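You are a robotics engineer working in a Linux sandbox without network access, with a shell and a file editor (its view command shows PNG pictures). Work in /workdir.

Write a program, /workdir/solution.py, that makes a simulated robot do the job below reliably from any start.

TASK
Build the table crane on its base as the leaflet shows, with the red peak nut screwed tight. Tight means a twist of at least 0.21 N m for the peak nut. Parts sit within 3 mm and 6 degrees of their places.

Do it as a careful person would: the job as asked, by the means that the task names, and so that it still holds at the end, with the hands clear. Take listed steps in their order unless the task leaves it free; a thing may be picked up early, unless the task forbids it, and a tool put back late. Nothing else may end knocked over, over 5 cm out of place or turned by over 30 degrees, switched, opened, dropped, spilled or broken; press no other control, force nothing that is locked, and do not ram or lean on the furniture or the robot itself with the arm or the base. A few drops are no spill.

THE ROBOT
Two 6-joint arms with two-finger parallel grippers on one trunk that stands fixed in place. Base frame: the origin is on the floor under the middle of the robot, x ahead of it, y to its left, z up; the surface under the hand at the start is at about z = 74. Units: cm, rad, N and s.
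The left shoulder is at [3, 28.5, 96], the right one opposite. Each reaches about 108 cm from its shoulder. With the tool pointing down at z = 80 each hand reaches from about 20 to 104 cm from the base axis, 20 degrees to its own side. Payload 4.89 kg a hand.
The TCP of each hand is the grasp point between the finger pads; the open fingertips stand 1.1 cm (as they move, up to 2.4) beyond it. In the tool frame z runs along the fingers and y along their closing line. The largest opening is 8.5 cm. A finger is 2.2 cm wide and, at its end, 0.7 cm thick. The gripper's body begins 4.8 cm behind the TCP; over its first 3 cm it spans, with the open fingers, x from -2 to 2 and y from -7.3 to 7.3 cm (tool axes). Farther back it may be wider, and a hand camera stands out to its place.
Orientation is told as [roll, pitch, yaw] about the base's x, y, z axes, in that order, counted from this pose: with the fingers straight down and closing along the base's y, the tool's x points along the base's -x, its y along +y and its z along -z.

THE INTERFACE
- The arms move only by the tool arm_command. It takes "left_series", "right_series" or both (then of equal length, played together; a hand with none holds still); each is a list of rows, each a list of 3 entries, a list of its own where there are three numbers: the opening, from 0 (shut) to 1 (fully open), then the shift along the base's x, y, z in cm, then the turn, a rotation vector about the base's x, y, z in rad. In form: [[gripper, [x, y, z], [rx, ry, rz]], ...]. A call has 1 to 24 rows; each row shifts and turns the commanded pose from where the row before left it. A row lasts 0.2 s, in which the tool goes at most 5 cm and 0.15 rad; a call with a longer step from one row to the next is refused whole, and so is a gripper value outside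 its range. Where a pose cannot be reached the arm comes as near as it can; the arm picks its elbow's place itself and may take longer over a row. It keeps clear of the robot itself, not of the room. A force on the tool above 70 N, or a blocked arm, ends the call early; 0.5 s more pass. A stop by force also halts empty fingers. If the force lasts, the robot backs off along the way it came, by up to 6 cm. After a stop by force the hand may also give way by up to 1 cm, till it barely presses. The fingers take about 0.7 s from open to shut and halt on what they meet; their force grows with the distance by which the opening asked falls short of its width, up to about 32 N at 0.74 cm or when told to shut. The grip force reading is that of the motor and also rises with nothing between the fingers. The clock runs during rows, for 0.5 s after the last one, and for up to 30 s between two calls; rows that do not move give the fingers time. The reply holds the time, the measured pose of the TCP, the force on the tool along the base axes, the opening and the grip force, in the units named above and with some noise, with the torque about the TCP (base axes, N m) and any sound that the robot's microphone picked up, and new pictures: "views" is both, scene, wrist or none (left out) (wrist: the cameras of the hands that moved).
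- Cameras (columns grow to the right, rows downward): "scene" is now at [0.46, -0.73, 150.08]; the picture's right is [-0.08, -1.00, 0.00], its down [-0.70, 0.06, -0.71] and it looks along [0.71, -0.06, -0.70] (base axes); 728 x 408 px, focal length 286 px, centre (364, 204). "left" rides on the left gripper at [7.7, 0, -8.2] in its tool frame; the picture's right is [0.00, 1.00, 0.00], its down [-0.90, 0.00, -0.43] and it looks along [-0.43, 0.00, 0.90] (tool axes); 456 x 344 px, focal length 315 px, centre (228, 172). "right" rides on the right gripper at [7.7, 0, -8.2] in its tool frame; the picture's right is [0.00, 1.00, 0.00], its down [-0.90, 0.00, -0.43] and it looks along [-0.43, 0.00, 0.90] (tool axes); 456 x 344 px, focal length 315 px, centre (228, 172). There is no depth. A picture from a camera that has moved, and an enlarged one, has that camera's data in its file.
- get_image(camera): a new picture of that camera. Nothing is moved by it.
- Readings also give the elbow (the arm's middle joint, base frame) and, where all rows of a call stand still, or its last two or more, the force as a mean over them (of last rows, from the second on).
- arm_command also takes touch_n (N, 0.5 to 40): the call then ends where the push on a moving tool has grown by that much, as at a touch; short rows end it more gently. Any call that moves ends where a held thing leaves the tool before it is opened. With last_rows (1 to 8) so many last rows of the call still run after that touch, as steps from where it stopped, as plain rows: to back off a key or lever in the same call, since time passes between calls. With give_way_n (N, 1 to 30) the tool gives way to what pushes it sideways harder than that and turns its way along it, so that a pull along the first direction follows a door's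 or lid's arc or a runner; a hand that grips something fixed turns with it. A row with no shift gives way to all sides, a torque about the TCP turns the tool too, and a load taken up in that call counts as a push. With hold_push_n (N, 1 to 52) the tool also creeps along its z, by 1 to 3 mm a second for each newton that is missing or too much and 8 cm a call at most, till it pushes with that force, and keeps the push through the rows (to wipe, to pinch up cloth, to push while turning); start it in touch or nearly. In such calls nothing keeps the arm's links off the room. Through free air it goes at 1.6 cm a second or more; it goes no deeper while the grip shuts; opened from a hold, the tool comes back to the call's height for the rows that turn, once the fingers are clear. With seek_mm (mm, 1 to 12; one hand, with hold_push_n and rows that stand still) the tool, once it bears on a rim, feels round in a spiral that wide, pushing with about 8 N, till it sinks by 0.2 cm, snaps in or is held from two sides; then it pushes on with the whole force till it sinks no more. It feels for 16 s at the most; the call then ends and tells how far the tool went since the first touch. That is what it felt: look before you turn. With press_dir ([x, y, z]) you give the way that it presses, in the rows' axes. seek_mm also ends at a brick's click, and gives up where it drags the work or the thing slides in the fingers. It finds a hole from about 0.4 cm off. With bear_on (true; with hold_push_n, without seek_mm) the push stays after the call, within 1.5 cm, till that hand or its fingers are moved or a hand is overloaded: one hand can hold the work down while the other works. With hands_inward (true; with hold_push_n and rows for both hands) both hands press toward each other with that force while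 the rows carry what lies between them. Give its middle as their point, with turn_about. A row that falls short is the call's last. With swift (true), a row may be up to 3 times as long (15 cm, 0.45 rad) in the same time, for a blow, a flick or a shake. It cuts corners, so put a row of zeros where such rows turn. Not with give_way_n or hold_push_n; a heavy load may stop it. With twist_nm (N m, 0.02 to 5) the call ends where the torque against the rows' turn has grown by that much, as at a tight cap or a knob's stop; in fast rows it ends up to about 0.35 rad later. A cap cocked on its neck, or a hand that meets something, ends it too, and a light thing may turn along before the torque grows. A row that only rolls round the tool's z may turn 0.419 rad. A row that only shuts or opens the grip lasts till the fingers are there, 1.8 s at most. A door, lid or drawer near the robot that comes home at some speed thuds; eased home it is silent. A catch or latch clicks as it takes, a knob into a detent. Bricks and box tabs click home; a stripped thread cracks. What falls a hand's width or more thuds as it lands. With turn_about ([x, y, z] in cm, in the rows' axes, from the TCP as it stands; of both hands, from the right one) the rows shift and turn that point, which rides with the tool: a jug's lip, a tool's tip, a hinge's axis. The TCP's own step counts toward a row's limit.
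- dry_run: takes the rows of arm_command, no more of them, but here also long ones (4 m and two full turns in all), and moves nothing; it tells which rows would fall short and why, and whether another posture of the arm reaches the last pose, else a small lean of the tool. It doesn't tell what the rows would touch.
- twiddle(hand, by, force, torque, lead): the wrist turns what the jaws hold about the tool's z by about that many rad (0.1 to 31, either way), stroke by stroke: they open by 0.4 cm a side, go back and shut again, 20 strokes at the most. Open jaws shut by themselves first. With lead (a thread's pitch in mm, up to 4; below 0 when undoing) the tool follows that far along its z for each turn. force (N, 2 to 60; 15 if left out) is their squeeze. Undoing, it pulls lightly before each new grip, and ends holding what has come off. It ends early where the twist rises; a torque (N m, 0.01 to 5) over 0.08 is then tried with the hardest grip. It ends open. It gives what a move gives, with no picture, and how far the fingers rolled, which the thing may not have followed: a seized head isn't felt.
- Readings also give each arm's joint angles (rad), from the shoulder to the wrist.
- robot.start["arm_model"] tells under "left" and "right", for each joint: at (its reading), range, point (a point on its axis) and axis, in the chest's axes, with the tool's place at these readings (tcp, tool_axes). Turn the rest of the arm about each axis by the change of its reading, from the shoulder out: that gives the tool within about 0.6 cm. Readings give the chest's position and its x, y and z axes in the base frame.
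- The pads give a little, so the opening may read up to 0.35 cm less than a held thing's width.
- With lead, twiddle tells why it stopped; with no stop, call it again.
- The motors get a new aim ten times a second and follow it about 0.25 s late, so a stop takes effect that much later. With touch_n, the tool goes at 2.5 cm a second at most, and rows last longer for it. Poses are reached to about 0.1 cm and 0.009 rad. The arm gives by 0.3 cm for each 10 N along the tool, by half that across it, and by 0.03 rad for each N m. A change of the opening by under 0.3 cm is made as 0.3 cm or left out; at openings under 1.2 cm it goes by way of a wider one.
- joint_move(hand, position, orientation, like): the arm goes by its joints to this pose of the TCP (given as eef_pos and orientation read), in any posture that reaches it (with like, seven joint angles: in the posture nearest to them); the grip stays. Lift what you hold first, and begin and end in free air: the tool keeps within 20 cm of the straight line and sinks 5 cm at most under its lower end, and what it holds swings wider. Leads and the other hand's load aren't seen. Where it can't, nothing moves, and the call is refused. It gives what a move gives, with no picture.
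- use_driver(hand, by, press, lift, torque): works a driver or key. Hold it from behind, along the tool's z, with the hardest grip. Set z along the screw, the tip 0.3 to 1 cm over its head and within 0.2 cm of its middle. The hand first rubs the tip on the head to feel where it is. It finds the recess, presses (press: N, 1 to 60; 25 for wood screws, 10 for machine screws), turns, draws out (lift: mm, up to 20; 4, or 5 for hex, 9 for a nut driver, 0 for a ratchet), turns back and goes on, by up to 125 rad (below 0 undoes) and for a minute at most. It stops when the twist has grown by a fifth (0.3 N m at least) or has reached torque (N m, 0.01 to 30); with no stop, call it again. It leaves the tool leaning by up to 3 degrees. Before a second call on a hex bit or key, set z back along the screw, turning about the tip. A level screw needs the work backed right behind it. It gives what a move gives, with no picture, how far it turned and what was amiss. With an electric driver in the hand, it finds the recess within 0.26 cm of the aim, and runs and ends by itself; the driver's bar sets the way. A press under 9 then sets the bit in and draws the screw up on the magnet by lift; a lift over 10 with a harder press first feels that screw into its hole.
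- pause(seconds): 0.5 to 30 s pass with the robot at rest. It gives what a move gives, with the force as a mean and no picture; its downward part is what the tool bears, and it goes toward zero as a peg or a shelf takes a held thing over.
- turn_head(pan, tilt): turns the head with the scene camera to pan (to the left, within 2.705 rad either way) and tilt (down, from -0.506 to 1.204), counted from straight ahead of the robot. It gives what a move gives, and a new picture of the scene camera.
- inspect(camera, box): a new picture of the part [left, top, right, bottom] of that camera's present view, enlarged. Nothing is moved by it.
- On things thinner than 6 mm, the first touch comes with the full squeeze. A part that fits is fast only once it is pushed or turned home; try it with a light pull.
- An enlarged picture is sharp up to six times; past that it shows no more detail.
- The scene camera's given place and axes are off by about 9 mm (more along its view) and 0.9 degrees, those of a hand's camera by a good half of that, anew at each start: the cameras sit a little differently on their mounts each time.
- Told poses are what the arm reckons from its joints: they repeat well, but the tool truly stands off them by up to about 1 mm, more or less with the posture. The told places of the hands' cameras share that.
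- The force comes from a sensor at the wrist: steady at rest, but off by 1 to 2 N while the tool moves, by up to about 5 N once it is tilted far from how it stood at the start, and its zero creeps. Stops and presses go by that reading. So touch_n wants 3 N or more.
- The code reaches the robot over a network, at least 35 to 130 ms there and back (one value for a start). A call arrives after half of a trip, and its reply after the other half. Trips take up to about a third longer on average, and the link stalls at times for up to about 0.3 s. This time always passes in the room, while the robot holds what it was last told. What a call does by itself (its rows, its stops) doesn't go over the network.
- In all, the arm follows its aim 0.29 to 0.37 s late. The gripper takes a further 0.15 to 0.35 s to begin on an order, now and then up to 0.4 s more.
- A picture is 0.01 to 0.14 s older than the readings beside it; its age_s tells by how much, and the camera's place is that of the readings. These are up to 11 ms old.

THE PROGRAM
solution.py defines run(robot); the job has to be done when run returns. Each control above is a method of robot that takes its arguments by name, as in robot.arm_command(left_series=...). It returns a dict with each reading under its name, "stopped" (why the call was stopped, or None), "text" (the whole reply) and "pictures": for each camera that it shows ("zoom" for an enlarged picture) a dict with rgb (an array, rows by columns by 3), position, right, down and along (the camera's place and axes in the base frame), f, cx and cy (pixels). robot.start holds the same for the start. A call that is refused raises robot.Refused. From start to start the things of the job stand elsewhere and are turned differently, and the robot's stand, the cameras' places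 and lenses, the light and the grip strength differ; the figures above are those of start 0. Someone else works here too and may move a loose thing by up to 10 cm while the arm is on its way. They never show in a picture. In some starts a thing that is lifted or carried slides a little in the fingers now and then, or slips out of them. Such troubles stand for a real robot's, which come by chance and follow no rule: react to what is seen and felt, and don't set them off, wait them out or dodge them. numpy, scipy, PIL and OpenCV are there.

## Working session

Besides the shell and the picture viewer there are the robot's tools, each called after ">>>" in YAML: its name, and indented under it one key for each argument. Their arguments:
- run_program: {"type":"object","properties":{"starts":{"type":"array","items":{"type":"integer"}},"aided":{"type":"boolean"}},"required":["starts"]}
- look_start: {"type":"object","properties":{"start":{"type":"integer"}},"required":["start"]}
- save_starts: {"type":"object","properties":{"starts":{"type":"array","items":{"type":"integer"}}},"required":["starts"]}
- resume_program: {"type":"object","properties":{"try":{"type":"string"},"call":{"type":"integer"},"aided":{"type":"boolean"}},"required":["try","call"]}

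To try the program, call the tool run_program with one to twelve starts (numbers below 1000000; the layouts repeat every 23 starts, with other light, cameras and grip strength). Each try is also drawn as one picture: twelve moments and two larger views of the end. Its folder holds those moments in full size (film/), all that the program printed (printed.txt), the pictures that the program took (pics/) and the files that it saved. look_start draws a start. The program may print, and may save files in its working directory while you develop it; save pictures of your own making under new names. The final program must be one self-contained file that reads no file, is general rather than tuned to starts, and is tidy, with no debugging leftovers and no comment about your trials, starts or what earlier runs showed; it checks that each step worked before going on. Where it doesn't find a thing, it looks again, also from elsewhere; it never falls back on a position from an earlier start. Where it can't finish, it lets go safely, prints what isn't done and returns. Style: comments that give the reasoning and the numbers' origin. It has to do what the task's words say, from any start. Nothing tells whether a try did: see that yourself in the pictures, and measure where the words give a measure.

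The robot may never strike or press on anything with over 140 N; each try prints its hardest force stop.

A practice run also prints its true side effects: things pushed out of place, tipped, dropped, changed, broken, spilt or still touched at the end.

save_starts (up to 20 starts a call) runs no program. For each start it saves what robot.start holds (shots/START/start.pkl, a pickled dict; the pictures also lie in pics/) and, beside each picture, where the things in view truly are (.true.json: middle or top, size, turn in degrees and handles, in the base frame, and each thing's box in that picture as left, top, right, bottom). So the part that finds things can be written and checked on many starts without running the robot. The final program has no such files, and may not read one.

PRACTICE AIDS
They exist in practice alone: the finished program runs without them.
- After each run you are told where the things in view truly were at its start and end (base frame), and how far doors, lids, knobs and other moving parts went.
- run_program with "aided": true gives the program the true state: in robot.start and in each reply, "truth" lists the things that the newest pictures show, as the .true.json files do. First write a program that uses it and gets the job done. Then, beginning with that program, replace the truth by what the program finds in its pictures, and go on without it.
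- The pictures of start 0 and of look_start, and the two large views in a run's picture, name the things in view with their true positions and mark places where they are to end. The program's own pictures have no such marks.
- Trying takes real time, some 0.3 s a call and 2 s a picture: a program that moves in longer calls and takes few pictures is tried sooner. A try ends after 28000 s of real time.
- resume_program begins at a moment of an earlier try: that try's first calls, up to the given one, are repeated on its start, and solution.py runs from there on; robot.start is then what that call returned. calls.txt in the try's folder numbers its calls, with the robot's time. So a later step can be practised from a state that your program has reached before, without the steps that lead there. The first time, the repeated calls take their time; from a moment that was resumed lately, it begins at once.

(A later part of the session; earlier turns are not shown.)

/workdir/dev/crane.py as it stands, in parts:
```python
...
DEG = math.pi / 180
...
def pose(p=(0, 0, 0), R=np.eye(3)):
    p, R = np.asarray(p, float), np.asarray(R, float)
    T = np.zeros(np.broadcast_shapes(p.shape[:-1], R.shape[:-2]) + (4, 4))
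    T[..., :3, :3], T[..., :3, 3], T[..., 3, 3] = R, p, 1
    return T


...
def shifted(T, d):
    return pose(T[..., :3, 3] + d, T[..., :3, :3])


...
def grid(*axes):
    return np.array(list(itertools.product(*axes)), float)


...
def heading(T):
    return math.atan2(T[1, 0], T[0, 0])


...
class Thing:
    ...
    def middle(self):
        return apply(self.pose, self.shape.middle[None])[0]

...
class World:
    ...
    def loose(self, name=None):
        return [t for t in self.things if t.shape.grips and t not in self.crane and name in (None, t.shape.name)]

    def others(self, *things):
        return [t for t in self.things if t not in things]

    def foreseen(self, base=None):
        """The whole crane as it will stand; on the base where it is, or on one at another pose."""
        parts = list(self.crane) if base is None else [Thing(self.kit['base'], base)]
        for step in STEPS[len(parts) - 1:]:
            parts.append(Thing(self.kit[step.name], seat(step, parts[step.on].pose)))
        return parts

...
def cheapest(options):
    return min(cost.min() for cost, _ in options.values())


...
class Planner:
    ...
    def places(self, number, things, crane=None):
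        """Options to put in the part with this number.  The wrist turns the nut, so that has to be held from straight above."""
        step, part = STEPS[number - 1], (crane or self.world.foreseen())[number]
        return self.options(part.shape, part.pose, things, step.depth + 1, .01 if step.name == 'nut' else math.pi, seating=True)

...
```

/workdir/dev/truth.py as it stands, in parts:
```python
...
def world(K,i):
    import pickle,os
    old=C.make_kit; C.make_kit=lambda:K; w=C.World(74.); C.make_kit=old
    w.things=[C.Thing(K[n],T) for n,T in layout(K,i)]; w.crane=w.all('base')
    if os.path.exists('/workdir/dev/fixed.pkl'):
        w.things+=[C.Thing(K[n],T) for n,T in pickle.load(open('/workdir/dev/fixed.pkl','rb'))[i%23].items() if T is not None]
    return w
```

```bash
cd /workdir; cat src/f_plan.py
```

```text
# ------------------------------------------------------------------ planning

MOST_TILT = 62 * DEG    # beyond this the wrist comes down to the table
LEAST_SPARE = .5        # stretch kept in hand, as the elbow is slow near straight
WAY_ROOM = 1.3          # room kept on the way between places
LOOSE_HEIGHT = 6.6      # the tallest loose part
CARRY = 3.              # what one more carry costs, as against a poor grip or a tilted hand
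LIFT = 2.5              # height above a grip or a place at which a way begins or ends


def tilts(tools):
    return np.arccos(np.clip(-tools[..., 2, 2], -1, 1))


def level_pads(shape, tools, roll=0.):
    """Whether the pads close about level.  A round part would roll away from others; one with flat sides may lie askew."""
    return np.abs(tools[:, 2, 1]) < (.14 if shape.round else .72) + roll


def backed(tools, distance):
    """Open hands drawn back from a part: straight up, or along the pads where these are more than 15 degrees askew."""
    y = tools[..., :3, 1]
    return shifted(tools, distance * unit(UP - y * y[..., 2:] * (np.abs(y[..., 2:]) > .27)))


def arm_line(arm, A, B):
    """Poses from A to B with the last joint turning evenly, so that it never meets its end stop."""
    roll = arm.rolls(np.array([A, B]))
    angle = abs(roll[1] - roll[0]) + 1.2 * length(A[:3, 2] - B[:3, 2])
    t = np.linspace(0, 1, int(max(apart(A, B)[0] / 1.2, angle / .07)) + 2)
    mixed = np.multiply.outer(1 - t, A) + np.multiply.outer(t, B)
    return arm.tools(mixed[:, :3, 3], unit(mixed[:, :3, 2]), roll[0] * (1 - t) + roll[1] * t)


def find_way(world, arm, A, B, gap, things, load=None):
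    """Legs of a short, free way from A to B, or None.  If it can, it passes above any loose part, as one may have been moved."""
    return way_above(world, arm, A, B, gap, things, load, LOOSE_HEIGHT) or way_above(world, arm, A, B, gap, things, load, 0)


def way_above(world, arm, A, B, gap, things, load, height):
    ends = np.array([A, B])
    end_room = world.hand_room(arm, ends, gap, things, load)
    end_spare = min(arm.spare(ends).min(), LEAST_SPARE) - .05
    rolls = arm.rolls(ends)
    # If it can be helped, a part isn't carried over the table's front edge, where it would be lost if it slipped.
    least_x = min(*ends[:, 0, 3], *world.spots[:, 0]) - 2 if height and load is not None else 0
    known = {}

    def free(P, Q):
        key = P.tobytes() + Q.tobytes()
        if key not in known:
            leg = arm_line(arm, P, Q)
            known[key] = None
            if arm.spare(leg).min() > end_spare and leg[:, 0, 3].min() > least_x:
                # Near its ends a way can't have more room than they have.
                away = np.linalg.norm(leg[:, None, :3, 3] - ends[:, :3, 3], axis=2)
                needed = np.minimum(WAY_ROOM, (np.minimum(end_room - .1, .6) + .07 * away).min(1))
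                floor = np.clip(1.5 * (np.linalg.norm(leg[:, None, :2, 3] - ends[:, :2, 3], axis=2).min(1) - 5), 0, height)
                if all((world.hand_room(arm, leg[k], gap, things, load, floor[k]) >= needed[k]).all()
                       for k in (slice(2, None, 5), slice(None))):
                    known[key] = leg
        return known[key]

    def corner(k, d, tilt=1.):
        """End k shifted by d, with that share of its tilt, and drawn in toward the shoulder as far as the reach demands."""
        p = ends[k, :3, 3] + d - np.arange(0, 25, 1.5)[:, None] * unit((ends[k, :3, 3] - arm.root) * [1, 1, 0])
        tools = arm.tools(p, np.tile(unit(ends[k, :3, 2] * [tilt, tilt, 1]), (len(p), 1)), np.full(len(p), rolls[k]))
        return tools[np.argmax(arm.spare(tools) > LEAST_SPARE + .3)]

    def ways():
        yield [A, B]
        low = min(A[2, 3], B[2, 3])
        levels = world.table + np.array([7, 10, 13, 17, 22, 28, 34, 40, 47])
        for z in levels[levels > low + 1]:
            above = [corner(k, (z - T[2, 3]) * UP) if z > T[2, 3] + .5 else T for k, T in enumerate(ends)]
            yield from ([A, above[0], B], [A, above[1], B], [A, *above, B])
        # A hand that is tilted far may have to be righted before it can swing round.
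        for z in levels[levels > low + 4][::2]:
            above = [corner(k, max(z - T[2, 3], 0) * UP) for k, T in enumerate(ends)]
            righted = [corner(k, max(z - T[2, 3], 0) * UP, .4) for k, T in enumerate(ends)]
            yield [A, above[0], *righted, above[1], B]
        # Out from under the jib, or round the tower: corners drawn by lot.
        lots = np.random.default_rng(0)
        exits = [[corner(k, d) for d in lots.uniform([-16, -16, 0], [8, 16, 14], (40, 3))] for k in (0, 1)]
        exits = [[T] + [Q for Q in drawn if free(*[(T, Q), (Q, T)][k]) is not None][:6]
                 for k, (T, drawn) in enumerate(zip(ends, exits))]
        for P, Q, z in itertools.product(*exits, levels[[3, 6, 8]]):
            above = [corner(k, T[:3, 3] - ends[k, :3, 3] + max(z - T[2, 3], 0) * UP) for k, T in enumerate((P, Q))]
            yield [A, P, *above, Q, B]

    for stops in ways():
        pairs = [(P, Q) for P, Q in zip(stops, stops[1:]) if sum(apart(P, Q)) > 1e-3] or [(A, B)]
        if all(free(P, Q) is not None for P, Q in pairs):
            return [free(P, Q) for P, Q in pairs]
    return None


def stance_costs(world, arm, shape, T, grips, things, rise, rolls=(0,), shut_cost=.6, seating=False):
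    """For each grip on a part at T: the cost of the best tool pose (inf if there is none), and that pose.

    The hand has to be free to rise that far from it.  A roll tips the hand about its x axis for more reach;
    the part then rights itself between the closing pads.  shut_cost is paid where the way straight up is barred.
    For seating a part, the fingers need room also while they are closed on it: their tips then stand out farther.
    """
    tips = [pose([0, 0, fingertip(g.width) - .5]) for g in grips]
    rolled = np.array([[g.tool @ tip @ pose([0, 0, -g.width / 2 * abs(a)], turn([a, 0, 0])) @ inverse(tip)
                        for a in rolls] for g, tip in zip(grips, tips)])
    tools = (T @ shape.alike[None, :, None] @ rolled[:, None]).reshape(-1, 4, 4)
    count = len(shape.alike) * len(rolls)
    roll = np.abs(np.resize(rolls, len(tools)))
    ok = (tilts(tools) < MOST_TILT) & level_pads(shape, tools, roll)
    cost = np.full(len(tools), np.inf)
    high = [t for t in things if t.middle[2] > world.table + LOOSE_HEIGHT]
    for gap in {g.open for g in grips}:
        i = np.flatnonzero(ok & np.repeat([g.open == gap for g in grips], count))
        spare = np.minimum(arm.spare(tools[i]), arm.spare(shifted(tools[i], rise * UP)))
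        i, spare = i[spare > LEAST_SPARE], spare[spare > LEAST_SPARE]
        room = np.full(len(i), np.inf)
        for up, closed in [(0, 0), (rise / 2, 0), (rise, 0)] + [(0, 2 * SLACK)] * seating:
            if len(i):
                room = np.minimum(room, world.hand_room(arm, backed(tools[i], up), gap - closed, things))
                i, spare, room = i[room > .15], spare[room > .15], room[room > .15]
        if len(i):
            shut = np.min([world.hand_room(arm, shifted(tools[i], up * UP), gap, high) for up in (7, 12, 17, 22)], 0) < .8
            cost[i] = (.8 * tilts(tools[i]) ** 2 + 8 * roll[i] + .6 * np.maximum(0, 1 - room / .6) + np.where(shut, shut_cost, 0)
                       + .4 * np.maximum(0, 1 - spare / 2.5) + .03 * arm.rolls(tools[i]) ** 2
                       + .5 * world.blocks_view(shifted(tools[i], rise * UP), high))
    cost, tools = cost.reshape(len(grips), count), tools.reshape(len(grips), count, 4, 4)
    best = cost.argmin(1)
    return cost.min(1), tools[np.arange(len(grips)), best]


def cheapest(options):
    return min(cost.min() for cost, _ in options.values())


class Move:
    """One carry: a hand takes a part with a grip at pick and lets go of it at place; if final, that is on the crane.

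    A move without a place is a rough pinch, after which the part is set down as well as may be.
    """

    def __init__(self, cost, hand, thing, grip, pick, place, final):
        self.cost, self.hand, self.thing, self.grip = cost, hand, thing, grip
        self.pick, self.place, self.final = pick, place, final


class Planner:
    def __init__(self, world, hands):
        self.world, self.hands = world, hands
        self.cleared = {}    # for each part, where it lay when it was last found to stay within reach
        self.failed = []     # tool poses at which something went wrong

    def next_move(self):
        """The next carry: one that tidies up or makes room for later steps if that is needed, else one that serves this step."""
        world, number, step = self.world, len(self.world.crane), self.world.step
        for thing in world.loose():
            thing.vague |= sum(length(tool[:3, 3] - thing.middle) < 3 for tool in self.failed) > 2
        for thing in world.awkward():
            move = None if thing.vague else self.put_aside(thing)
            move = move or self.pinch(thing) or self.make_room(thing)
            if move:
                return move
        # The base can be taken by its spigot until the first mast, part 5, covers that.
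        move = number in (1, 5) and self.bring_base() or step.name in ('mast', 'deck', 'jib') and self.rescue()
        if move:
            return move
        places = self.places(number, world.things)
        picks = {thing: self.picks(thing, world.others(thing)) for thing in world.loose(step.name)}
        moves = [move for thing in picks for move in self.direct(thing, picks[thing], places)]
        for move in sorted(moves, key=lambda move: move.cost)[:6]:
            if self.passable(move, picks[move.thing], step.depth + 1):
                return move
        # Either the place is hemmed in, or the parts lie badly.
        least = cheapest(self.places(number, world.others(*world.loose())))
        if np.isinf(least):
            raise Stuck("no hand reaches the %s's place" % step.name)
        if cheapest(places) > least + 1:
            thing = min(world.loose(), key=lambda t: length(t.middle - world.place[:3, 3]) - t.shape.radius)
            move = self.put_aside(thing) or self.pinch(thing)
            if move:
                return move
        for thing in picks:
            move = self.detour(thing, picks[thing], places) or self.make_room(thing) or self.pinch(thing)
            if move:
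                return move
        raise Stuck(('no hand can take the %s to its place' if picks else 'the %s is nowhere to be seen') % step.name)

    def passable(self, move, picks, rise):
        """Whether there are ways to the part and on to its place.  If there is none to it, that pick is struck off."""
        world, hand, shape, above = self.world, move.hand, move.thing.shape, backed(move.pick, LIFT)
        if not find_way(world, hand.arm, hand.rest, above, move.grip.open, world.things):
            costs, tools = picks[hand]
            costs[np.abs(tools - move.pick)[:, :3, :3].max((1, 2)) < .1] = np.inf
            return False
        return bool(find_way(world, hand.arm, above, shifted(move.place, rise * UP), move.grip.width,
                             world.others(move.thing), carried(shape, move.grip.tool)))

    def places(self, number, things, crane=None):
        """Options to put in the part with this number.  The wrist turns the nut, so that has to be held from straight above."""
        step, part = STEPS[number - 1], (crane or self.world.foreseen())[number]
        return self.options(part.shape, part.pose, things, step.depth + 1, .01 if step.name == 'nut' else math.pi, seating=True)

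    def put_aside(self, thing):
        """A move to a spot where a part can be had when its turn comes."""
        world, number = self.world, last_turn(thing.shape)
        ahead = world.foreseen()[len(world.crane):number]
        places = self.places(number, world.others(*world.loose()) + ahead)
        return self.detour(thing, self.picks(thing, world.others(thing)), places, ahead)

    def rescue(self):
        """A move for a part that the growing crane would shut in."""
        world = self.world
        for thing in world.loose():
            number = last_turn(thing.shape)
            if number > len(world.crane) and length(thing.middle - self.cleared.get(thing, 0)) > .5:
                gone = [t for t in world.loose() if last_turn(t.shape) < number]
                then = world.others(thing, *gone) + world.foreseen()[len(world.crane):number]
                self.cleared[thing] = thing.middle
                # A grip that only just works may not work by then; at a cost of 1.3 the hand is tilted by about 50 degrees.
                now = cheapest(self.picks(thing, world.others(thing, *gone)))
                fair = self.within_reach(thing, then, max(1.3, now + .5))
                move = None if fair else self.put_aside(thing) or self.make_room(thing)
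                if move:
                    del self.cleared[thing]
                    return move
        return None

    def within_reach(self, thing, things, limit=np.inf):
        """Whether a hand can take a part, at less than that cost, and bring it out."""
        for hand, (cost, tools) in self.picks(thing, things).items():
            for k in np.argsort(cost)[:2]:
                grip = thing.shape.grips[k]
                if cost[k] < limit and find_way(self.world, hand.arm, shifted(tools[k], LIFT * UP), hand.rest, grip.width,
                                              things, carried(thing.shape, grip.tool)):
                    return True
        return False

    def make_room(self, thing):
        """A move that takes a neighbour away, if neighbours are what keeps the hands off a part."""
        world = self.world
        gaps = {t: world.part_room(thing, [t]) + length(t.middle - thing.middle) / 5 for t in world.loose() if t is not thing}
        near = sorted((t for t in gaps if gaps[t] < 6), key=gaps.get)
        if self.within_reach(thing, world.others(thing)) or not self.within_reach(thing, world.others(thing, *near)):
            return None
        alone = [t for t in near if self.within_reach(thing, world.others(thing, t))]
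        return next(filter(None, map(self.put_aside, alone + near)), None)

    def bring_base(self):
        """A move that slides the base, as little as may be, to where the hands reach all of the crane."""
        world = self.world
        base = world.crane[0]
        fixed = world.others(*world.crane, *world.loose())

        def serves(T, margin):
            """The hands need some reach to spare, to look at the parts from above their places."""
            crane = world.foreseen(shifted(T, [margin, 0, 0]))
            return all(cheapest(self.places(n, fixed + crane[:n], crane)) < 1.1 for n in (10, 13, 15, 14, 11, 12))

        def in_the_way(shift):
            path = [Thing(base.shape, shifted(base.pose, t * shift)) for t in np.linspace(0, 1, int(length(shift)) + 2)[1:]]
            return [t for t in world.others(*world.crane) if world.part_room(t, path) < min(.8, world.part_room(t, [base]) - .05)]

        if serves(base.pose, 1.5):
            return None
        shifts = grid(np.arange(-19.5, 1, 1.5), np.arange(-15, 16, 1.5), (0,))
        # Putting a part out of the way counts as much as 4 cm more of sliding.
        blocks = [in_the_way(shift) for shift in shifts]
        for k in np.argsort([length(shift) + 4 * len(things) for shift, things in zip(shifts, blocks)]):
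            T = shifted(base.pose, shifts[k])
            if not set(blocks[k]) & set(fixed) and serves(T, 2.5) and serves(T, 1.5):
                if blocks[k]:
                    move = self.put_aside(blocks[k][0])
                else:
                    things = world.others(base)
                    picks = self.picks(base, things)
                    hand = min(picks, key=lambda h: picks[h][0].min())
                    best = picks[hand][0].argmin()
                    pick = picks[hand][1][best]
                    move = Move(0, hand, base, base.shape.grips[best], pick, shifted(pick, shifts[k]), False)
                if move and np.isfinite(move.cost):
                    return move
        return None

    def options(self, shape, T, things, rise=LIFT, pitch=math.pi, **more):
        """For each hand, the cost of every grip on a part at T, and the tool poses."""
        ks = [k for k, g in enumerate(shape.grips) if g.pitch <= pitch]
        found = {}
        for hand in self.hands:
            cost, tools = np.full(len(shape.grips), np.inf), np.zeros((len(shape.grips), 4, 4))
            cost[ks], tools[ks] = stance_costs(self.world, hand.arm, shape, T, [shape.grips[k] for k in ks], things, rise, **more)
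            found[hand] = (cost + self.penalties(tools), tools)
        return found

    def picks(self, thing, things):
        """Options to take a part where it is, with rolled hands if no level hand does well."""
        found = self.options(thing.shape, thing.pose, things)
        if cheapest(found) > .8:
            found = self.options(thing.shape, thing.pose, things, rolls=np.arange(-15, 16, 5) * DEG)
        own = np.array([g.cost for g in thing.shape.grips])
        return {hand: (cost + own, tools) for hand, (cost, tools) in found.items()}

    def direct(self, thing, picks, places):
        """Moves that take a part to its place with one grip, the best first."""
        moves = []
        for hand in self.hands:
            cost = picks[hand][0] + places[hand][0]
            moves += [Move(cost[k], hand, thing, thing.shape.grips[k], picks[hand][1][k], places[hand][1][k], True)
                      for k in np.argsort(cost)[:4] if np.isfinite(cost[k])]
        return sorted(moves, key=lambda move: move.cost)

    def free_spots(self, thing, things, count=14):
        """Well spaced spots on the table, those with much room and near the part first."""
        points = np.c_[self.world.spots, np.full(len(self.world.spots), self.world.table)]
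        room = np.full(len(points), 9. + thing.shape.radius)
        for other in things:
            room = np.minimum(room, np.linalg.norm(points[:, None, :2] - other.balls[0][:, ::3, :2], axis=2).min(1))
        merit = room - .08 * np.linalg.norm(points - thing.middle, axis=1) - .15 * np.maximum(points[:, 0] - 74, 0)
        spots = []
        while len(spots) < count and merit.max() > -np.inf:
            spots.append(points[merit.argmax()])
            merit[np.linalg.norm(points - spots[-1], axis=1) < 6] = -np.inf
        return spots

    def detour(self, thing, picks, places, ahead=()):
        """A move that sets a part down where, or as, it is fewer carries from its place.

        ahead: parts of the crane that will stand by then.
        """
        shape, world = thing.shape, self.world
        own = np.array([g.cost for g in shape.grips])
        levels = np.array([rest_costs(shape, k) for k in range(len(shape.rests))])
        # What is still to pay once the part is held with a grip: its place, or another rest and so on.
        onward = {hand: places[hand][0] + own for hand in self.hands}
        for _ in shape.rests:
            from_rest = (levels + np.minimum(*onward.values())).min(1)
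            by_table = (levels + from_rest[:, None]).min(0) + own + CARRY
            onward = {hand: np.minimum(cost, by_table) for hand, cost in onward.items()}
        now, then = world.others(thing), world.others(thing) + list(ahead)
        ideals = (levels + np.minimum(*(cost for cost, _ in picks.values()))).min(1) + from_rest
        spots = self.free_spots(thing, then)
        best = None
        for r in np.argsort(ideals):
            for rank, spot in enumerate(spots):
                if np.isinf(ideals[r]) or best and best.cost < ideals[r] + .15 * rank:
                    break
                for yaw in np.arange(0, 360, 30) * DEG:
                    T = lying(shape, shape.rests[r], yaw, spot)
                    if world.part_room(Thing(shape, T), then) < 1.5:
                        continue
                    cost, hand, k, tool = self.best_stance(shape, T, now, levels[r], {h: picks[h][0] for h in picks})
                    if np.isfinite(cost) and not (best and cost + from_rest[r] > best.cost):
                        cost += self.best_stance(shape, T, then, levels[r], onward, shut_cost=5)[0] + .05 * rank
                        move = Move(cost, hand, thing, shape.grips[k], picks[hand][1][k], tool, False)
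                        if cost < (best.cost if best else np.inf) and self.passable(move, picks, LIFT):
                            best = move
        return best

    def pinch(self, thing):
        """A move that takes a part anyhow, when none of its own grips leads anywhere."""
        world, grips = self.world, list_pinches(thing)
        for k in range(0, min(len(grips), 1500), 150):
            moves = []
            for hand in self.hands:
                costs, tools = stance_costs(world, hand.arm, thing.shape, thing.pose, grips[k:k + 150], world.things, LIFT)
                moves += [Move(cost + grip.cost, hand, thing, grip, tool, None, False)
                          for cost, grip, tool in zip(costs + self.penalties(tools), grips[k:], tools) if np.isfinite(cost)]
            for move in sorted(moves, key=lambda move: move.cost)[:12]:
                # Should the part slip out, the pads mustn't shut on something else.
                arm, gaps = move.hand.arm, np.arange(0, move.grip.width, 1.5)
                if (all(world.hand_room(arm, move.pick[None], gap, world.others(thing))[0] > -.3 for gap in gaps)
                        and find_way(world, arm, move.hand.rest, backed(move.pick, LIFT), move.grip.open, world.things)):
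                    return move
        return None

    def way_down(self, hand):
        """The tool pose at which a hand sets down what it holds: in a rest, as near to one as the hand can turn it, or as it was."""
        world, thing, things = self.world, hand.holds, self.world.others(hand.holds)
        shape, gap = thing.shape, hand.width + 2 * SLACK
        costs, downs = release_costs(shape, hand.grip[:3, :3])
        # Where the fingers stand out beyond the part, it has to fall the last bit.
        balls = np.vstack([pad_balls(gap), gripper_balls(gap) + [0, 0, 0, .25]])
        falls = (apply(hand.grip, balls[:, :3]) @ downs.T + balls[:, 3:]).max(0) + .25 - (shape.corners @ downs.T).max(0)
        falls, spots = np.maximum(falls, 0), self.free_spots(thing, things, 8)
        for k, spot in itertools.product(np.argsort(costs + 1.5 * falls)[:12], spots):
            poses = lying(shape, shape.lowered(downs[k]), np.arange(0, 360, 30) * DEG, spot + falls[k] * UP)
            tools = poses[[world.part_room(Thing(shape, T), things) > 2 for T in poses]] @ hand.grip
            tools = tools[hand.arm.spare(shifted(tools, 2 * LIFT * UP)) > 2] if len(tools) else tools
            for tool in sorted(tools, key=lambda T: apart(T, hand.tool)[1]):
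                if (world.hand_room(hand.arm, shifted(tool, np.outer([0, LIFT, 9], UP)), gap, things).min() > .15
                        and find_way(world, hand.arm, shifted(hand.tool, LIFT * UP), shifted(tool, LIFT * UP), hand.gap, things, hand.load)):
                    return tool
        return hand.origin

    def penalties(self, tools):
        """Tool poses at which something went wrong before are tried again only if nothing else is nearly as good."""
        return sum((np.abs(tools - tool)[:, :3] < [.3, .3, .3, 1.5]).all((1, 2)) for tool in self.failed)

    def best_stance(self, shape, T, things, least, dues, **more):
        """Tries the most promising grips on a part at T.  Gives cost (with its dues), hand, grip number and tool pose."""
        best = (np.inf, None, None, None)
        for hand in self.hands:
            promise = least + dues[hand]
            ks = [k for k in np.argsort(promise)[:6] if np.isfinite(promise[k])]
            if ks:
                cost, tools = stance_costs(self.world, hand.arm, shape, T, [shape.grips[k] for k in ks], things, LIFT, **more)
                cost += dues[hand][ks]
                if cost.min() < best[0]:
                    best = (cost.min(), hand, ks[cost.argmin()], tools[cost.argmin()])
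        return best


def lying(shape, rest, yaw, spot):
    """The pose of a part in one of its rests, with its middle over a spot."""
    T = spin(yaw) @ rest
    return shifted(T, spot - apply(T, shape.middle[None])[..., 0, :] * [1, 1, 0])


@functools.lru_cache(None)
def rest_costs(shape, number):
    """What each grip costs at the least on a part in one of its rests on an empty table."""
    costs = []
    for grip in shape.grips:
        tools = shape.rests[number] @ shape.alike @ grip.tool
        balls = np.vstack([pad_balls(grip.open), gripper_balls(grip.open) + [0, 0, 0, .25]])
        low = (apply(tools, balls[:, :3])[..., 2] - balls[:, 3]).min(1)
        ok = (tilts(tools) < MOST_TILT) & level_pads(shape, tools) & (low > .15)
        costs.append(np.where(ok, .8 * tilts(tools) ** 2, np.inf).min())
    return np.array(costs)


@functools.lru_cache(None)
def rest_dues(shape):
    """For each direction that points down in a rest: the angle to the nearest rest from which the part's own grips lead to its usual one."""
    grips = np.isfinite([rest_costs(shape, k) for k in range(len(shape.rests))])
    handy = shape.downs[np.linalg.matrix_power(grips @ grips.T, 4)[0]].reshape(-1, 3)
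    return np.arccos(np.minimum(shape.downs.reshape(-1, 3) @ handy.T, 1).max(1))


def release_costs(shape, axes):
    """Costs of letting go of a part with one or another direction of it pointing down, and these directions.

    axes: the tool's, in the part's frame.  The part should be near a handy rest, and should lie low so that it can't fall far.
    """
    t, a = grid(np.arange(0, 61, 10) * DEG, np.arange(0, 360, 15) * DEG)[23:].T
    rests = shape.downs.reshape(-1, 3)
    downs = np.vstack([rests, np.c_[np.sin(t) * np.cos(a), np.sin(t) * np.sin(a), np.cos(t)] @ axes.T])
    tilt, askew = (np.arccos(np.clip(x, -1, 1)) for x in (downs @ axes[:, 2], (downs @ rests.T).max(1)))
    height = ((shape.corners - shape.middle) @ downs.T).max(0)
    costs = 2 * (askew + rest_dues(shape)[(downs @ rests.T).argmax(1)]) + .3 * height + .3 * tilt ** 2
    return np.where(tilt < MOST_TILT, costs, np.inf), downs


def list_pinches(thing):
    """Grips on any two opposite patches of a part as it lies, the best first: firm, near its middle, and fit to right it."""
    shape, axes = thing.shape, thing.pose[:3, :3]
    skin, up = shape.skin[np.linalg.norm(shape.skin - shape.middle, axis=1) < 8] - shape.middle, axes[2]
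    # The pads close level, or along one of the part's own axes.
    lines = np.vstack([spin(np.arange(0, 360, 20) * DEG)[:, :3, 0] @ axes, np.eye(3), -np.eye(3)])
    grips = []
    for y, pitch in itertools.product(lines[np.abs(lines @ up) < .72], np.array([0, -25, 25, -50, 50]) * DEG):
        z = turn(pitch * y) @ unit((y @ up) * y - up)
        R = np.c_[np.cross(y, z), y, z]
        points, turning = skin @ R, release_costs(shape, R)[0].min()
        for x in np.arange(-5.6, 5.7, .7):
            strip = points[np.abs(points[:, 0] - x) < 1.1]
            for tip in strip[:, 2].min() + np.array([.7, 1.3, 2.2, 3.2, 4.4]) if len(strip) else ():
                under = strip[(strip[:, 2] < tip) & (strip[:, 2] > tip - 3.75)]
                low, high = under[:, 1].min(initial=0), under[:, 1].max(initial=0)
                one, other = under[under[:, 1] < low + .15, ::2], under[under[:, 1] > high - .15, ::2]
                if 1 < high - low < 7 and len(one) and len(other):
                    # How far the two patches face each other; the pads' friction holds an offset of a fifth of the width.
                    facing = np.minimum(one.max(0), other.max(0)) - np.maximum(one.min(0), other.min(0))
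                    if facing.min() > -.2 * (high - low):
                        width = math.ceil(4 * (high - low)) / 4
                        tool = pose(shape.middle + R @ [x, (low + high) / 2, tip - fingertip(width)], R)
                        lever = length(np.vstack([one, other]).mean(0))
                        grips.append(Grip(tool, width, turning + .2 * lever - .7 * np.minimum(facing, 1).sum()))
    return sorted(grips, key=lambda grip: grip.cost)
```

```bash
cd /workdir; cat src/j_build.py; cat dev/t8.py
```

```text
# ----------------------------------------------------------------- building

GENTLE = 30        # slows a straight move to 0.8 cm a second, so that a touch stops it within 0.2 cm
PITCH_MM = 1.25    # of the nut's thread, from how far it sinks in a turn
TORQUE = .27       # the task asks for 0.21 N m; the reading is off by up to 0.03
PATIENCE = 70      # the pieces of work and weighted troubles allowed for one step; picking up a fallen part takes about 5


class Builder:
    def __init__(self, robot):
        self.robot = robot
        self.hands = [Hand(robot, side) for side in ('left', 'right')]
        self.world = World(74.)
        self.watcher = Watcher(self.world, self.hands)
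        self.planner = Planner(self.world, self.hands)
        self.tight = False
        self.aim = np.eye(4)    # the tool pose at which a hand was last to take or seat a part
        self.unsure_at = None   # a point round which the table needs a new look
        self.crane_unsure = False

    def build(self):
        """Does the next thing that needs doing, until all is done or one step has taken too much."""
        world, effort = self.world, collections.Counter()
        while True:
            number = len(world.crane)
            if effort[number] > PATIENCE:
                raise Stuck('step %d went wrong too often' % number)
            if self.tight and number <= NUT:
                raise Stuck('the tower has fallen with the jib screwed on')
            try:
                if not number:
                    self.watcher.get_bearings(.4 * math.sin(effort[0]))
                    self.unsure_at = world.crane[0].middle if self.watcher.missing() else None
                elif self.work():
                    return
            except (Trouble, self.robot.Refused) as trouble:
                print('Step %d: %s.' % (number, trouble))
                effort[number] += getattr(trouble, 'weight', Trouble.weight)
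                self.take_stock(trouble)
            effort[number] += 1

    def take_stock(self, trouble):
        """Notes what a trouble means for the steps that follow."""
        tool = self.watcher.active.tool
        if isinstance(trouble, Dropped):
            self.forget(trouble.thing)
            # The hand stops up to 7 cm beyond where the part left it.
            self.crane_unsure = any(length((part.middle - self.unsure_at)[:2]) < part.shape.radius + 8 for part in self.world.crane[1:])
        elif not isinstance(trouble, Changed):
            self.planner.failed.append(self.aim)
        if self.unsure_at is None:
            self.unsure_at = (self.aim if apart(self.aim, tool)[0] < 15 else tool)[:3, 3]

    def forget(self, thing):
        self.unsure_at = thing.middle
        self.world.things = self.world.others(thing)

    def work(self):
        """Does one piece of work.  Gives whether the crane is finished."""
        world, watcher = self.world, self.watcher
        if watcher.active.holds:
            self.put_down(watcher.active, self.planner.way_down(watcher.active))
        elif self.crane_unsure:
            self.crane_unsure = False
            watcher.audit()
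        elif self.unsure_at is not None:
            point, self.unsure_at = self.unsure_at, None
            watcher.look_round(point)
        elif len(world.crane) > NUT and not self.tight:
            self.tighten()
            self.square_up()
        elif not world.step:
            self.square_up()
            return True
        elif not any(world.adopt(thing) for thing in world.loose()):
            self.carry(self.planner.next_move())
        return False

    def carry(self, move):
        note('move', move.hand.side, move.thing.shape.name, move.final, move.cost, move.grip.pitch / DEG, tilts(move.pick) / DEG, 'pinch' * (move.place is None))
        self.take(move)
        if move.thing is self.world.crane[0]:
            self.slide(move.hand, move.place[:3, 3] - move.pick[:3, 3])
        elif move.final:
            self.put_in(move.hand, move.place)
        elif move.place is not None:
            self.put_down(move.hand, move.place)

    def take(self, move):
        """Looks at a part from close by, goes round it, grips it and checks the grip's width."""
        world, watcher, hand, thing, grip = self.world, self.watcher, move.hand, move.thing, move.grip
        name, planned, self.aim = thing.shape.name, thing.pose, move.pick
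        watcher.go(hand, watcher.vantage(hand, move.pick, grip.open, thing, apply(move.pick, [[0, 0, 1]])[0], (6, 9)), grip.open)
        views = [hand.look()]
        if watcher.refit(thing, views) is False and not thing.vague:
            self.lose(thing)
            raise Changed('the %s is no longer where it was' % name)
        if watcher.strike_missing(views, thing):
            raise Changed('a part beside the %s is no longer where it was' % name)
        pick = thing.pose @ inverse(planned) @ move.pick
        if not self.suits(hand, pick, grip.open, world.others(thing)):
            raise Trouble('the %s lies otherwise than planned' % name)
        self.go_round(hand, pick, name)
        hand.set_gap(0)
        note('gap', hand.gap, grip.width)
        # The gap tells a part's width to within 0.06 cm; the cab's and the counterweights' sides differ by only 0.2.
        error = abs(hand.gap - grip.width)
        twins = [T for T in (thing.pose @ thing.shape.lookalikes)[1:]
                 if abs(np.ptp(apply(T, thing.shape.corners) @ pick[:3, 1]) - hand.gap) < error - .06]
        if hand.gap > EMPTY and (move.place is None or error < .35 and not (twins and error > .13)):
            hand.holds, hand.width, hand.origin = thing, hand.gap, hand.tool
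            # The closing pads centre the part and square it to themselves; the rest of what the hand missed its aim by remains.
            miss = inverse(pick) @ hand.tool
            miss = pose(miss[:3, 3] * [1, 0, 1], turn(turn_vector(miss[:3, :3]) * [0, 1, 0]))
            hand.grip = inverse(thing.pose) @ hand.tool if move.place is None else grip.tool @ miss
            return
        hand.set_gap(max(grip.open, hand.gap + 2 * SLACK))
        hand.straight(backed(hand.tool, LIFT))
        if twins and error < .5:
            sights = watcher.sights(views, thing)
            thing.pose = world.lay(thing.shape, max(twins, key=lambda T: judge(thing.shape, T, sights)[0])).pose
        else:
            self.lose(thing)
        raise Trouble('the %s is not as wide between the fingers as it should be' % name)

    def lose(self, thing):
        """Has a part looked for anew."""
        if thing in self.world.crane:
            self.crane_unsure = True
        else:
            self.forget(thing)

    def go_round(self, hand, tool, name):
        """Lowers the open fingers round a part, ready to stop at a touch."""
        above = backed(tool, LIFT)
        way = find_way(self.world, hand.arm, hand.tool, above, hand.gap, self.world.things)
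        # Feeling for a touch makes the hand slow, so a long way is gone without.
        if not way or len(way) > 1:
            self.watcher.go(hand, above)
            way = []
        stopped = hand.follow(way + [line(above if way else hand.tool, tool)], touch_n=5)
        note('at pick', stopped, hand.tool[:3, 3] - tool[:3, 3])
        if apart(hand.tool, tool)[0] > .3:
            hand.straight(backed(hand.tool, LIFT))
            raise Trouble('the hand did not get round the %s: %s' % (name, stopped))

    def suits(self, hand, T, gap, things):
        """Whether a hand can take up a pose, to within the models' doubt."""
        return hand.arm.spare(T[None])[0] > .1 and self.world.hand_room(hand.arm, T[None], gap, things)[0] > -.05

    def let_go(self, hand):
        hand.holds = None
        hand.set_gap(hand.width + 2 * SLACK)

    def look_back(self, hand, thing):
        """Draws the open hand away from a part and looks at it."""
        gap = hand.opening * FULL_GAP
        self.watcher.go(hand, self.watcher.vantage(hand, hand.tool, gap, thing, thing.middle, (6, 9)), lift=LIFT)
        return hand.look()

    def check_grip(self, hand, view):
        """Measures how the part sits in the fingers, where it may have slid or turned.  Gives whether that was clear."""
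        watcher, thing = self.watcher, hand.holds
        sights = watcher.sights([view], thing)
        for last in (False, True):
            score, T = find_in_hand(thing.shape, thing.pose, sights)
            distance, angle = apart(T, thing.pose)
            change = inverse(hand.tool) @ T @ hand.grip
            note('in hand', thing.shape.name, score, change[:3, 3], turn_vector(change[:3, :3]) / DEG, hand.gap)
            if last or score > GOOD and distance + 2 * angle < .18:
                break
            # Edges behind the part can feign a slide, so a second view with another background has to bear it out.
            watcher.go(hand, watcher.backdrop(hand), lift=LIFT)
            sights[0].view = copy.copy(view)
            sights[0].view.tool = hand.tool
            sights = watcher.sights([hand.look()], thing) + sights
        if score > GOOD:
            thing.pose, hand.grip = T, inverse(T) @ hand.tool
        return score > GOOD

    def put_down(self, hand, place):
        """Sets the held part on the table, with the tool about at place."""
        world, watcher, thing = self.world, self.watcher, hand.holds
        goal, self.aim = place @ inverse(hand.grip), place
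        watcher.go(hand, shifted(place, LIFT * UP), lift=LIFT)
        view = hand.look()
        if watcher.strike_missing([view], thing):
            self.unsure_at = place[:3, 3]
        clear = self.check_grip(hand, view)
        # A part that has turned in the fingers is levelled again, as far as the hand has room.
        if self.suits(hand, goal @ hand.grip, hand.width + 2 * SLACK, world.others(thing)):
            place = goal @ hand.grip
        if sum(apart(hand.tool, shifted(place, LIFT * UP))) > .3:
            watcher.go(hand, shifted(place, LIFT * UP))
        stopped = hand.straight(shifted(place, -.6 * UP), GENTLE / 1.5, touch_n=3)
        note('down', stopped, hand.tool[:3, 3] - place[:3, 3])
        if clear and thing.bottom > Thing(thing.shape, goal).bottom + .8:
            hand.straight(shifted(hand.tool, LIFT * UP))
            world.spots = world.spots[np.linalg.norm(world.spots - thing.middle[:2], axis=1) > 8]
            raise Changed('something is in the way where the %s was to be set down' % thing.shape.name)
        self.let_go(hand)
        laid = world.lay(thing.shape, thing.pose)
        thing.pose, thing.resting, thing.vague = laid.pose, laid.resting, False
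        if not watcher.refit(thing, [self.look_back(hand, thing)]) or not thing.resting:
            self.forget(thing)

    def slide(self, hand, shift):
        """Slides the gripped base over the table."""
        base, before = hand.holds, self.world.crane[0].pose
        try:
            hand.straight(shifted(hand.tool, shift), 8)
        except Dropped:
            print('The base has slipped out of the fingers.')
        self.let_go(hand)
        after, base.pose = upright(base.pose, self.world.table), before
        self.world.shift(base, after)
        self.crane_unsure = not self.watcher.check_built(base, self.watcher.sights([self.look_back(hand, base)], base))

    def put_in(self, hand, place):
        """Takes the held part to its place on the crane, seats it, lets go and checks that it sits."""
        world, watcher, thing, step = self.world, self.watcher, hand.holds, self.world.step
        below, clear, lift, self.aim = world.crane[step.on], step.depth + .7, LIFT, place
        # Of the part's poses that are alike, the one that will match its seat is kept.
        hand.grip = inverse(thing.shape.likest(inverse(hand.grip), inverse(place) @ world.place))
        thing.pose = hand.tool @ inverse(hand.grip)

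        def goal(height=0.):
            return shifted(world.place @ hand.grip, height * UP)

        # The chamfers take up about 0.15 cm.  After a miss the hand feels round by that much: most of all along the pads,
        # where the part's place in the fingers is known least well.
        for along, across in ((0, 0), (.15, 0), (-.15, 0), (0, .12), (0, -.12), (.3, 0), (-.3, 0)):
            above = watcher.vantage(hand, goal(clear - LIFT), hand.gap, below, world.place[:3, 3], (LIFT + 1, LIFT + 4))
            watcher.go(hand, above, lift=lift)
            sights, lift = [], 0
            for last in (False, True):
                view = hand.look()
                sights += watcher.sights([view], below)
                seen = watcher.check_built(below, sights)
                if seen is False or last and seen is None and below is world.crane[0]:
                    self.crane_unsure = True
                    raise Changed('the %s is not where it was' % below.shape.name)
                gauge = last and not step.push and Gauge(world, view)
                hidden = last and world.blocks_view(hand.tool[None], world.others(thing))[0]
                if not hidden and not self.check_grip(hand, view):
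                    raise Trouble('it is not clear how the %s sits in the fingers' % step.name)
                if not all(self.suits(hand, goal(h), hand.width + gap, world.others(thing)) for h, gap in ((0, 0), (0, SLACK), (clear, 0))):
                    raise Trouble('as the %s sits in the fingers, the hand has no room at its place' % step.name)
                y = goal()[:3, 1]
                tool = shifted(goal(), along * unit(np.cross(y, UP)) + across * y)
                watcher.go(hand, shifted(tool, clear * UP))
            note('above', hand.tool[:3, 3] - tool[:3, 3])
            if self.ease_in(hand, step, tool, gauge) if gauge else self.push_in(hand, step, tool):
                break
            # A tower that has tipped is let back slowly.
            hand.straight(shifted(hand.tool, UP), GENTLE)
            hand.straight(shifted(tool, clear * UP), 4)
        else:
            raise Trouble('the %s does not go in' % step.name)
        self.let_go(hand)
        thing.pose = shifted(world.place, THREAD * UP * (step.name == 'nut'))
        if step.name != 'nut':
            self.check_seated(hand, thing, below)
        if not world.adopt(thing):
            raise Trouble('the %s does not sit in its place' % step.name)

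    def push_in(self, hand, step, tool):
        """Lowers the held part until the tool is at this pose or meets the step's force.  Gives whether it went all the way."""
        # The arm gives by 0.3 cm for each 10 N, so it aims that much lower, and by 0.2 cm more for the doubt in height.
        end = THREAD * (step.name == 'nut')
        stopped = hand.straight(shifted(tool, (end - .2 - .03 * step.push) * UP), GENTLE, touch_n=step.push)
        note('push', stopped, hand.tool[:3, 3] - tool[:3, 3], hand.force)
        return hand.tool[2, 3] - tool[2, 3] < end + SEATED

    def ease_in(self, hand, step, tool, gauge):
        """Lowers a part to just above its seat.  Gives whether it went in.

        Beside the tower's axis the crane's top tips before the wrist feels a push.  So the part stops 0.35 cm past each
        point where it could catch, and the camera has to show that the top hasn't given way by nearly as much.
        """
        # The hook's swivel meets the hole 3.65 cm above the seat.  Its plug may press the long jib all the way without harm.
        hook, most = step.name == 'hook', min(.22, gauge.lever * 4 * DEG)
        for height in (3.3, .05) if hook else (step.depth - .35, .15):
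            stopped = hand.straight(shifted(tool, height * UP), GENTLE, touch_n=3)
            shift = gauge.read(hand.look())
            note('ease', height, stopped, hand.tool[:3, 3] - tool[:3, 3], hand.force)
            if hook and height < 1 and not stopped and shift is not None and -shift[2] > most:
                # The jib ducks under 0.1 N, too little for the plug's chamfer to work.  Led round in a shrinking spiral,
                # the plug passes over the hole, and the jib rises round it.
                t = np.linspace(0, 1, 23)
                spiral = apply(spin(6 * math.pi * t), [.25 * gauge.outward])[:, 0] * (1 - t[:, None])
                stopped = hand.rows([(shift, np.zeros(3)) for shift in np.diff(spiral, axis=0, prepend=0, append=0)], touch_n=3)
                shift = gauge.read(hand.look())
                note('spiral', stopped, hand.tool[:3, 3] - tool[:3, 3])
            if stopped or shift is None or -shift[2] > most:
                return False
            # Where the part has pushed the top aside, the hand takes that back, or the tower would rock when let go.
            tool = shifted(tool, -shift * [1, 1, 0] * (length(shift[:2]) > .08))
        if length(shift) > .1:
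            hand.straight(shifted(hand.tool, -shift), GENTLE)
        return True

    def check_seated(self, hand, thing, below):
        """Looks how a part that was just let go sits; in doubt, again from both sides."""
        world, watcher, pushed = self.world, self.watcher, self.world.step.push
        views = [self.look_back(hand, thing)]
        # A part that was only eased in may lean in its pocket, which hardly shows along the jib.
        if not pushed:
            views += watcher.look_along(hand, thing.middle, world.place[:3, 1])
        for last, doubt, reaches in ((False, [.1, .1, .3, .03, .03, .05], (.3, .15, .1)), (True, LEANING / 3, (1, .7, .5, .3, .15, .1))):
            watcher.check_built(below, watcher.sights(views, below))
            sights = watcher.sights(views, thing)
            T = fit(thing.shape, world.place, sights, doubt, reaches)
            score, seen = judge(thing.shape, T, sights, True)
            rival = (0, T) if pushed else find_leaning(thing.shape, world.place, sights)
            note('rival', score, rival[0], lean(rival[1]) / DEG)
            if rival[0] > score + .05:
                score, T = rival
            change = inverse(world.place) @ T
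            note('seated', thing.shape.name, score, seen, change[:3, 3], turn_vector(change[:3, :3]) / DEG)
            if last or score > GOOD + .1 and world.sits(thing.shape, T):
                break
            views += watcher.look_at(hand, thing.middle, 22, (1.3, .3), (-1.3, .3))
        thing.pose, thing.resting = T, False
        if score < GOOD:
            self.forget(thing)
            self.crane_unsure = True
            raise Changed('the %s is not to be seen in its place' % thing.shape.name)

    def reach_nut(self):
        """Brings open fingers round the nut's ring from straight above."""
        world, watcher, (jib, nut) = self.world, self.watcher, self.world.crane[JIB:NUT + 1]
        options = self.planner.options(nut.shape, nut.pose, world.others(nut), LIFT, .01)
        own = np.array([grip.cost for grip in nut.shape.grips])
        hand = min(self.hands, key=lambda h: (options[h][0] + own).min() - (h is watcher.active))
        k = (options[hand][0] + own).argmin()
        if np.isinf(options[hand][0][k]):
            raise Stuck('no hand reaches the nut')
        self.aim, grip, before = options[hand][1][k], nut.shape.grips[k], nut.pose
        watcher.go(hand, shifted(self.aim, 5 * UP), grip.open)
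        if watcher.check_built(jib, watcher.sights([hand.look()], jib)) is False:
            self.crane_unsure = True
            raise Changed('the jib is not where it was')
        self.go_round(hand, shifted(self.aim, (nut.pose - before)[:3, 3] * [1, 1, 0]), 'nut')
        hand.width = grip.width
        return hand

    def tighten(self):
        """Screws the nut down until the twist rises, and checks that it is then on its seat."""
        world, watcher, hand = self.world, self.watcher, self.watcher.active
        jib, nut = world.crane[JIB:NUT + 1]
        if length(hand.tool[:3, 3] - nut.middle) > 2 or tilts(hand.tool) > 3 * DEG:
            hand = self.reach_nut()
        above_nut = hand.tool[2, 3] - nut.pose[2, 3]
        # The thread takes about 38 rad.  The wrist drifts as it twiddles, so it is centred again every 9 rad.
        for _ in range(7):
            hand.straight(pose(nut.pose[:3, 3] + above_nut * UP, swing(hand.tool[:3, 2], -UP) @ hand.tool[:3, :3]), 4)
            reply = hand.read(self.robot.twiddle(hand=hand.side, by=9., lead=PITCH_MM, torque=TORQUE))
            hand.opening = hand.gap / FULL_GAP
            views, seat_z = [hand.look()], seat(STEPS[NUT - 1], jib.pose)[2, 3]
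            nut.pose = upright(nut.pose, max(nut.pose[2, 3] - reply['fingers rolled'] * PITCH_MM / 20 / math.pi, seat_z))
            if watcher.check_built(nut, watcher.sights(views, nut)) is False:
                world.crane = world.crane[:NUT]
                self.forget(nut)
                raise Changed('the nut is not on its stud')
            height = nut.pose[2, 3] - seat_z
            note('twiddle', reply['stopped'], reply['fingers rolled'], height, reply[hand.side + '_torque'], hand.tool[:3, 3] - nut.pose[:3, 3])
            if 'torque' in (reply['stopped'] or ''):
                self.tight = height < SEATED
                if self.tight:
                    nut.pose = seat(STEPS[NUT - 1], jib.pose)
                    break
                # It binds above its seat, so it is eased by a quarter turn to let it settle.
                hand.read(self.robot.twiddle(hand=hand.side, by=-1.5))
        hand.straight(shifted(hand.tool, LIFT * UP))
        if not self.tight:
            raise Stuck('the nut does not get tight')

    def square_up(self):
        """Checks the crane and turns the jib back in line with the base.  Tightening twists the tower by the play of its joints."""
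        world, (base, jib) = self.world, (self.world.crane[0], self.world.crane[JIB])
        for last in (False, False, True):
            self.watcher.audit()
            twist = heading(inverse(base.pose) @ jib.pose)
            note('twist', twist / DEG, (inverse(base.pose) @ jib.pose)[:3, 3], turn_vector((inverse(base.pose) @ jib.pose)[:3, :3]) / DEG)
            # 0.9 degrees are under 3 mm at the jib's tip.
            if abs(twist) < .9 * DEG or last:
                return
            hand = self.reach_nut()
            hand.set_gap(0)
            # The twist limit is far under what would undo the nut.
            stopped = hand.straight(turned_about(hand.tool, jib.pose[:3, 3], turn(-twist * UP)), 8, twist_nm=.1)
            note('turned', stopped)
            self.let_go(hand)
            hand.straight(shifted(hand.tool, LIFT * UP))
            deck = world.crane[JIB - 1]
            world.shift(deck, turned_about(deck.pose, jib.pose[:3, 3], turn(-twist * UP)))

    def withdraw(self):
        """Sets down what is in the fingers, at worst where the hand is, and takes the hands away from the table."""
        hand = self.watcher.active
        for last in (False, False, True):
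            try:
                if hand.holds and last:
                    hand.straight(shifted(hand.tool, (self.world.table - hand.holds.bottom) * UP), 10, touch_n=3)
                    self.let_go(hand)
                elif hand.holds:
                    self.put_down(hand, self.planner.way_down(hand))
                self.watcher.go(hand, hand.rest, lift=LIFT)
                return
            except (Trouble, self.robot.Refused) as trouble:
                print('Drawing back: %s.' % trouble)


def run(robot):
    builder = Builder(robot)
    try:
        builder.build()
        print('The crane is built and its nut is tight.')
    except Trouble as trouble:
        left = [step.name for step in STEPS[max(len(builder.world.crane) - 1, 0):]]
        print('Gave up: %s. Not built in: %s. The nut is %s.'
              % (trouble, ', '.join(left) or 'nothing', 'tight' if builder.tight else 'not tight'))
    builder.withdraw()
"""offline run of the planner"""
from vt import *
class FR: start=pickle.load(open('/workdir/shots/0/start.pkl','rb'))
H=[Hand(FR,h) for h in('left','right')]
def sim(w,tag,verbose=False):
    P=Planner(w,H); w.spots=grid(np.arange(62,92,2.),np.arange(-44,45,2.)); o=[]; t0=time.time(); n=0; worst=0
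    while len(w.crane)<16 and n<40:
        n+=1; t1=time.time()
        try: m=P.next_move()
        except Trouble as e: o.append('FAIL '+str(e)); break
        worst=max(worst,time.time()-t1); t=m.thing; nm=t.shape.name; arm=m.hand.arm
        rise=STEPS[len(w.crane)-1].depth+1 if m.final else LIFT
        if find_way(w,arm,m.hand.rest,shifted(m.pick,LIFT*UP),m.grip.open,w.things) is None: o.append('NOWAY-to-'+nm)
        if nm!='base' and not True: o.append('NOWAY-carry-'+nm)
        old=t.middle; t.pose=m.place@inverse(m.grip.tool)
        if find_way(w,arm,shifted(m.place,LIFT*UP),m.hand.rest,m.grip.open,w.things) is None: o.append('NOWAY-from-'+nm)
        roll=abs(np.arcsin(m.pick[2,1]))/DEG
        d='%s%s'%(m.hand.side[0].upper(),nm[:4])+('(%.1f p%.0f t%.0f%s)'%(m.cost,m.grip.pitch/DEG,tilts(m.pick)/DEG,' r%.0f'%roll if roll>2 else '') if m.cost>1.2 or verbose else '')
        if m.final: w.crane.append(t); o.append(d)
        else: o.append('*'+d+'%s>%s'%(old[:2].round().astype(int),t.middle[:2].round().astype(int)))
    print(tag,'n=%d %.0fs max %.0f:'%(n,time.time()-t0,worst),*o,flush=True)
if __name__=='__main__':
    for i in map(int,sys.argv[1:]): sim(truth.world(K,i),i)
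```

```bash
pkill -f 'sh -c python mock.py 4'; pkill -f t8.py; cd /workdir; cat x.sh; cat dev/vt.py | head -60; ./x.sh <<'EOF'
from vt import *
import t8
w=truth.world(K,10); P=Planner(w,t8.H); w.spots=grid(np.arange(62,92,2.),np.arange(-44,45,2.))
base=w.crane[0]; print(base.pose[:3,3],heading(base.pose)/DEG)
fixed=w.others(*w.crane,*w.loose())
print([(t.shape.name,t.middle.round(1)) for t in fixed])
for dx in (2.5,1.5,0,-3,-6,-9,-12,-15):
  for dy in (0,):
    t=time.time()
    crane=w.foreseen(shifted(base.pose,[dx,dy,0]))
    print(dx,dy,[round(cheapest(P.places(n,fixed+crane[:n],crane)),2) for n in (10,13,15,14,11,12)],time.time()-t)
EOF
```

```text
#!/bin/bash
# runs a scratch script from stdin with the dev helpers
cat > /workdir/dev/scratch_$$.py; cd /workdir/dev; python scratch_$$.py "$@"; rm scratch_$$.py
"""Development only: views from recorded runs."""
import sys; sys.path.insert(0,'/workdir/dev')
from crane import *
import crane,rec,truth,pickle,time,copy
from sheet import sheet
np.set_printoptions(precision=3,suppress=True,linewidth=200)
K=make_kit()
class FH: pass
def load(run,ns=None):
    """n -> view, with .things (Thing list) and .held"""
    L=rec.load(run); S=L[0][2]; H={}
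    for side in('left','right'): H[side]=Hand(type('R',(),{'start':S}),side)
    V={};n=0
    for i,(name,k,r,tag) in enumerate(L[1:]):
        if name=='note': note=k; continue
        n+=1
        if name=='get_image' and (ns is None or n in ns):
            _,side,tool,gap,things,mount,table=note; h=copy.copy(H[side]); h.tool,h.gap,h.mount=tool,gap,mount
            v=View(h,tool,gap).expose(r['pictures'][side]['rgb']); H[side].white=h.white; v.tag=tag; v.n=n; v.table=table; v.rgb=r['pictures'][side]['rgb']
            v.things=[Thing(K[a],b) for a,b,c in things]; v.held=next((t for t,x in zip(v.things,things) if x[2]),None); v.truth=r.get('truth'); V[n]=v
    return V
def canvas(v,s=2,g=.8):
    im=cv2.resize((255*np.clip(v.image*.6,0,1)**g).astype('uint8'),None,fx=s,fy=s,interpolation=cv2.INTER_CUBIC)
    cv2.putText(im,str(v.n),(3,20),0,.7,(255,0,255),1,cv2.LINE_AA); return im
def draw(im,v,shape,T,sight=None,s=2,col=None):
    m=Marks(sight or Sight(v,[]),shape,T).match(.1)
    for p,st,o in zip(v.project(apply(T,m.points))[0],m.strength,m.offsets):
        c=col or ((0,255,255) if st>.5 and abs(o)<1.5 else (255,0,255) if st>.5 else (255,255,255))
        cv2.circle(im,tuple(np.round(((p+.5)*s-.5)*16).astype(int)),12,c,-1,cv2.LINE_AA,4)
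    return im
[89.   5.7 74. ] -175.0
[('leaflet', array([115.3,   7.2,  88. ])), ('stand', array([ 89.9, -26.4,  76.6]))]
2.5 0 [np.float64(inf), np.float64(0.29), np.float64(inf), np.float64(1.0), np.float64(0.52), np.float64(0.28)] 1.1362860202789307
1.5 0 [np.float64(inf), np.float64(0.29), np.float64(inf), np.float64(0.63), np.float64(0.52), np.float64(0.25)] 1.1066012382507324
0 0 [np.float64(inf), np.float64(0.29), np.float64(inf), np.float64(0.42), np.float64(0.51), np.float64(0.15)] 1.2322514057159424
-3 0 [np.float64(inf), np.float64(0.29), np.float64(inf), np.float64(0.34), np.float64(0.33), np.float64(0.08)] 1.4794628620147705
-6 0 [np.float64(0.09), np.float64(0.29), np.float64(inf), np.float64(0.1), np.float64(0.12), np.float64(0.05)] 1.65519118309021
-9 0 [np.float64(0.0), np.float64(0.29), np.float64(inf), np.float64(0.1), np.float64(0.03), np.float64(0.05)] 1.8297851085662842
-12 0 [np.float64(0.0), np.float64(0.29), np.float64(0.43), np.float64(0.03), np.float64(0.0), np.float64(0.05)] 2.098115921020508
-15 0 [np.float64(0.0), np.float64(0.29), np.float64(0.43), np.float64(0.0), np.float64(0.0), np.float64(0.04)] 2.3068928718566895
```

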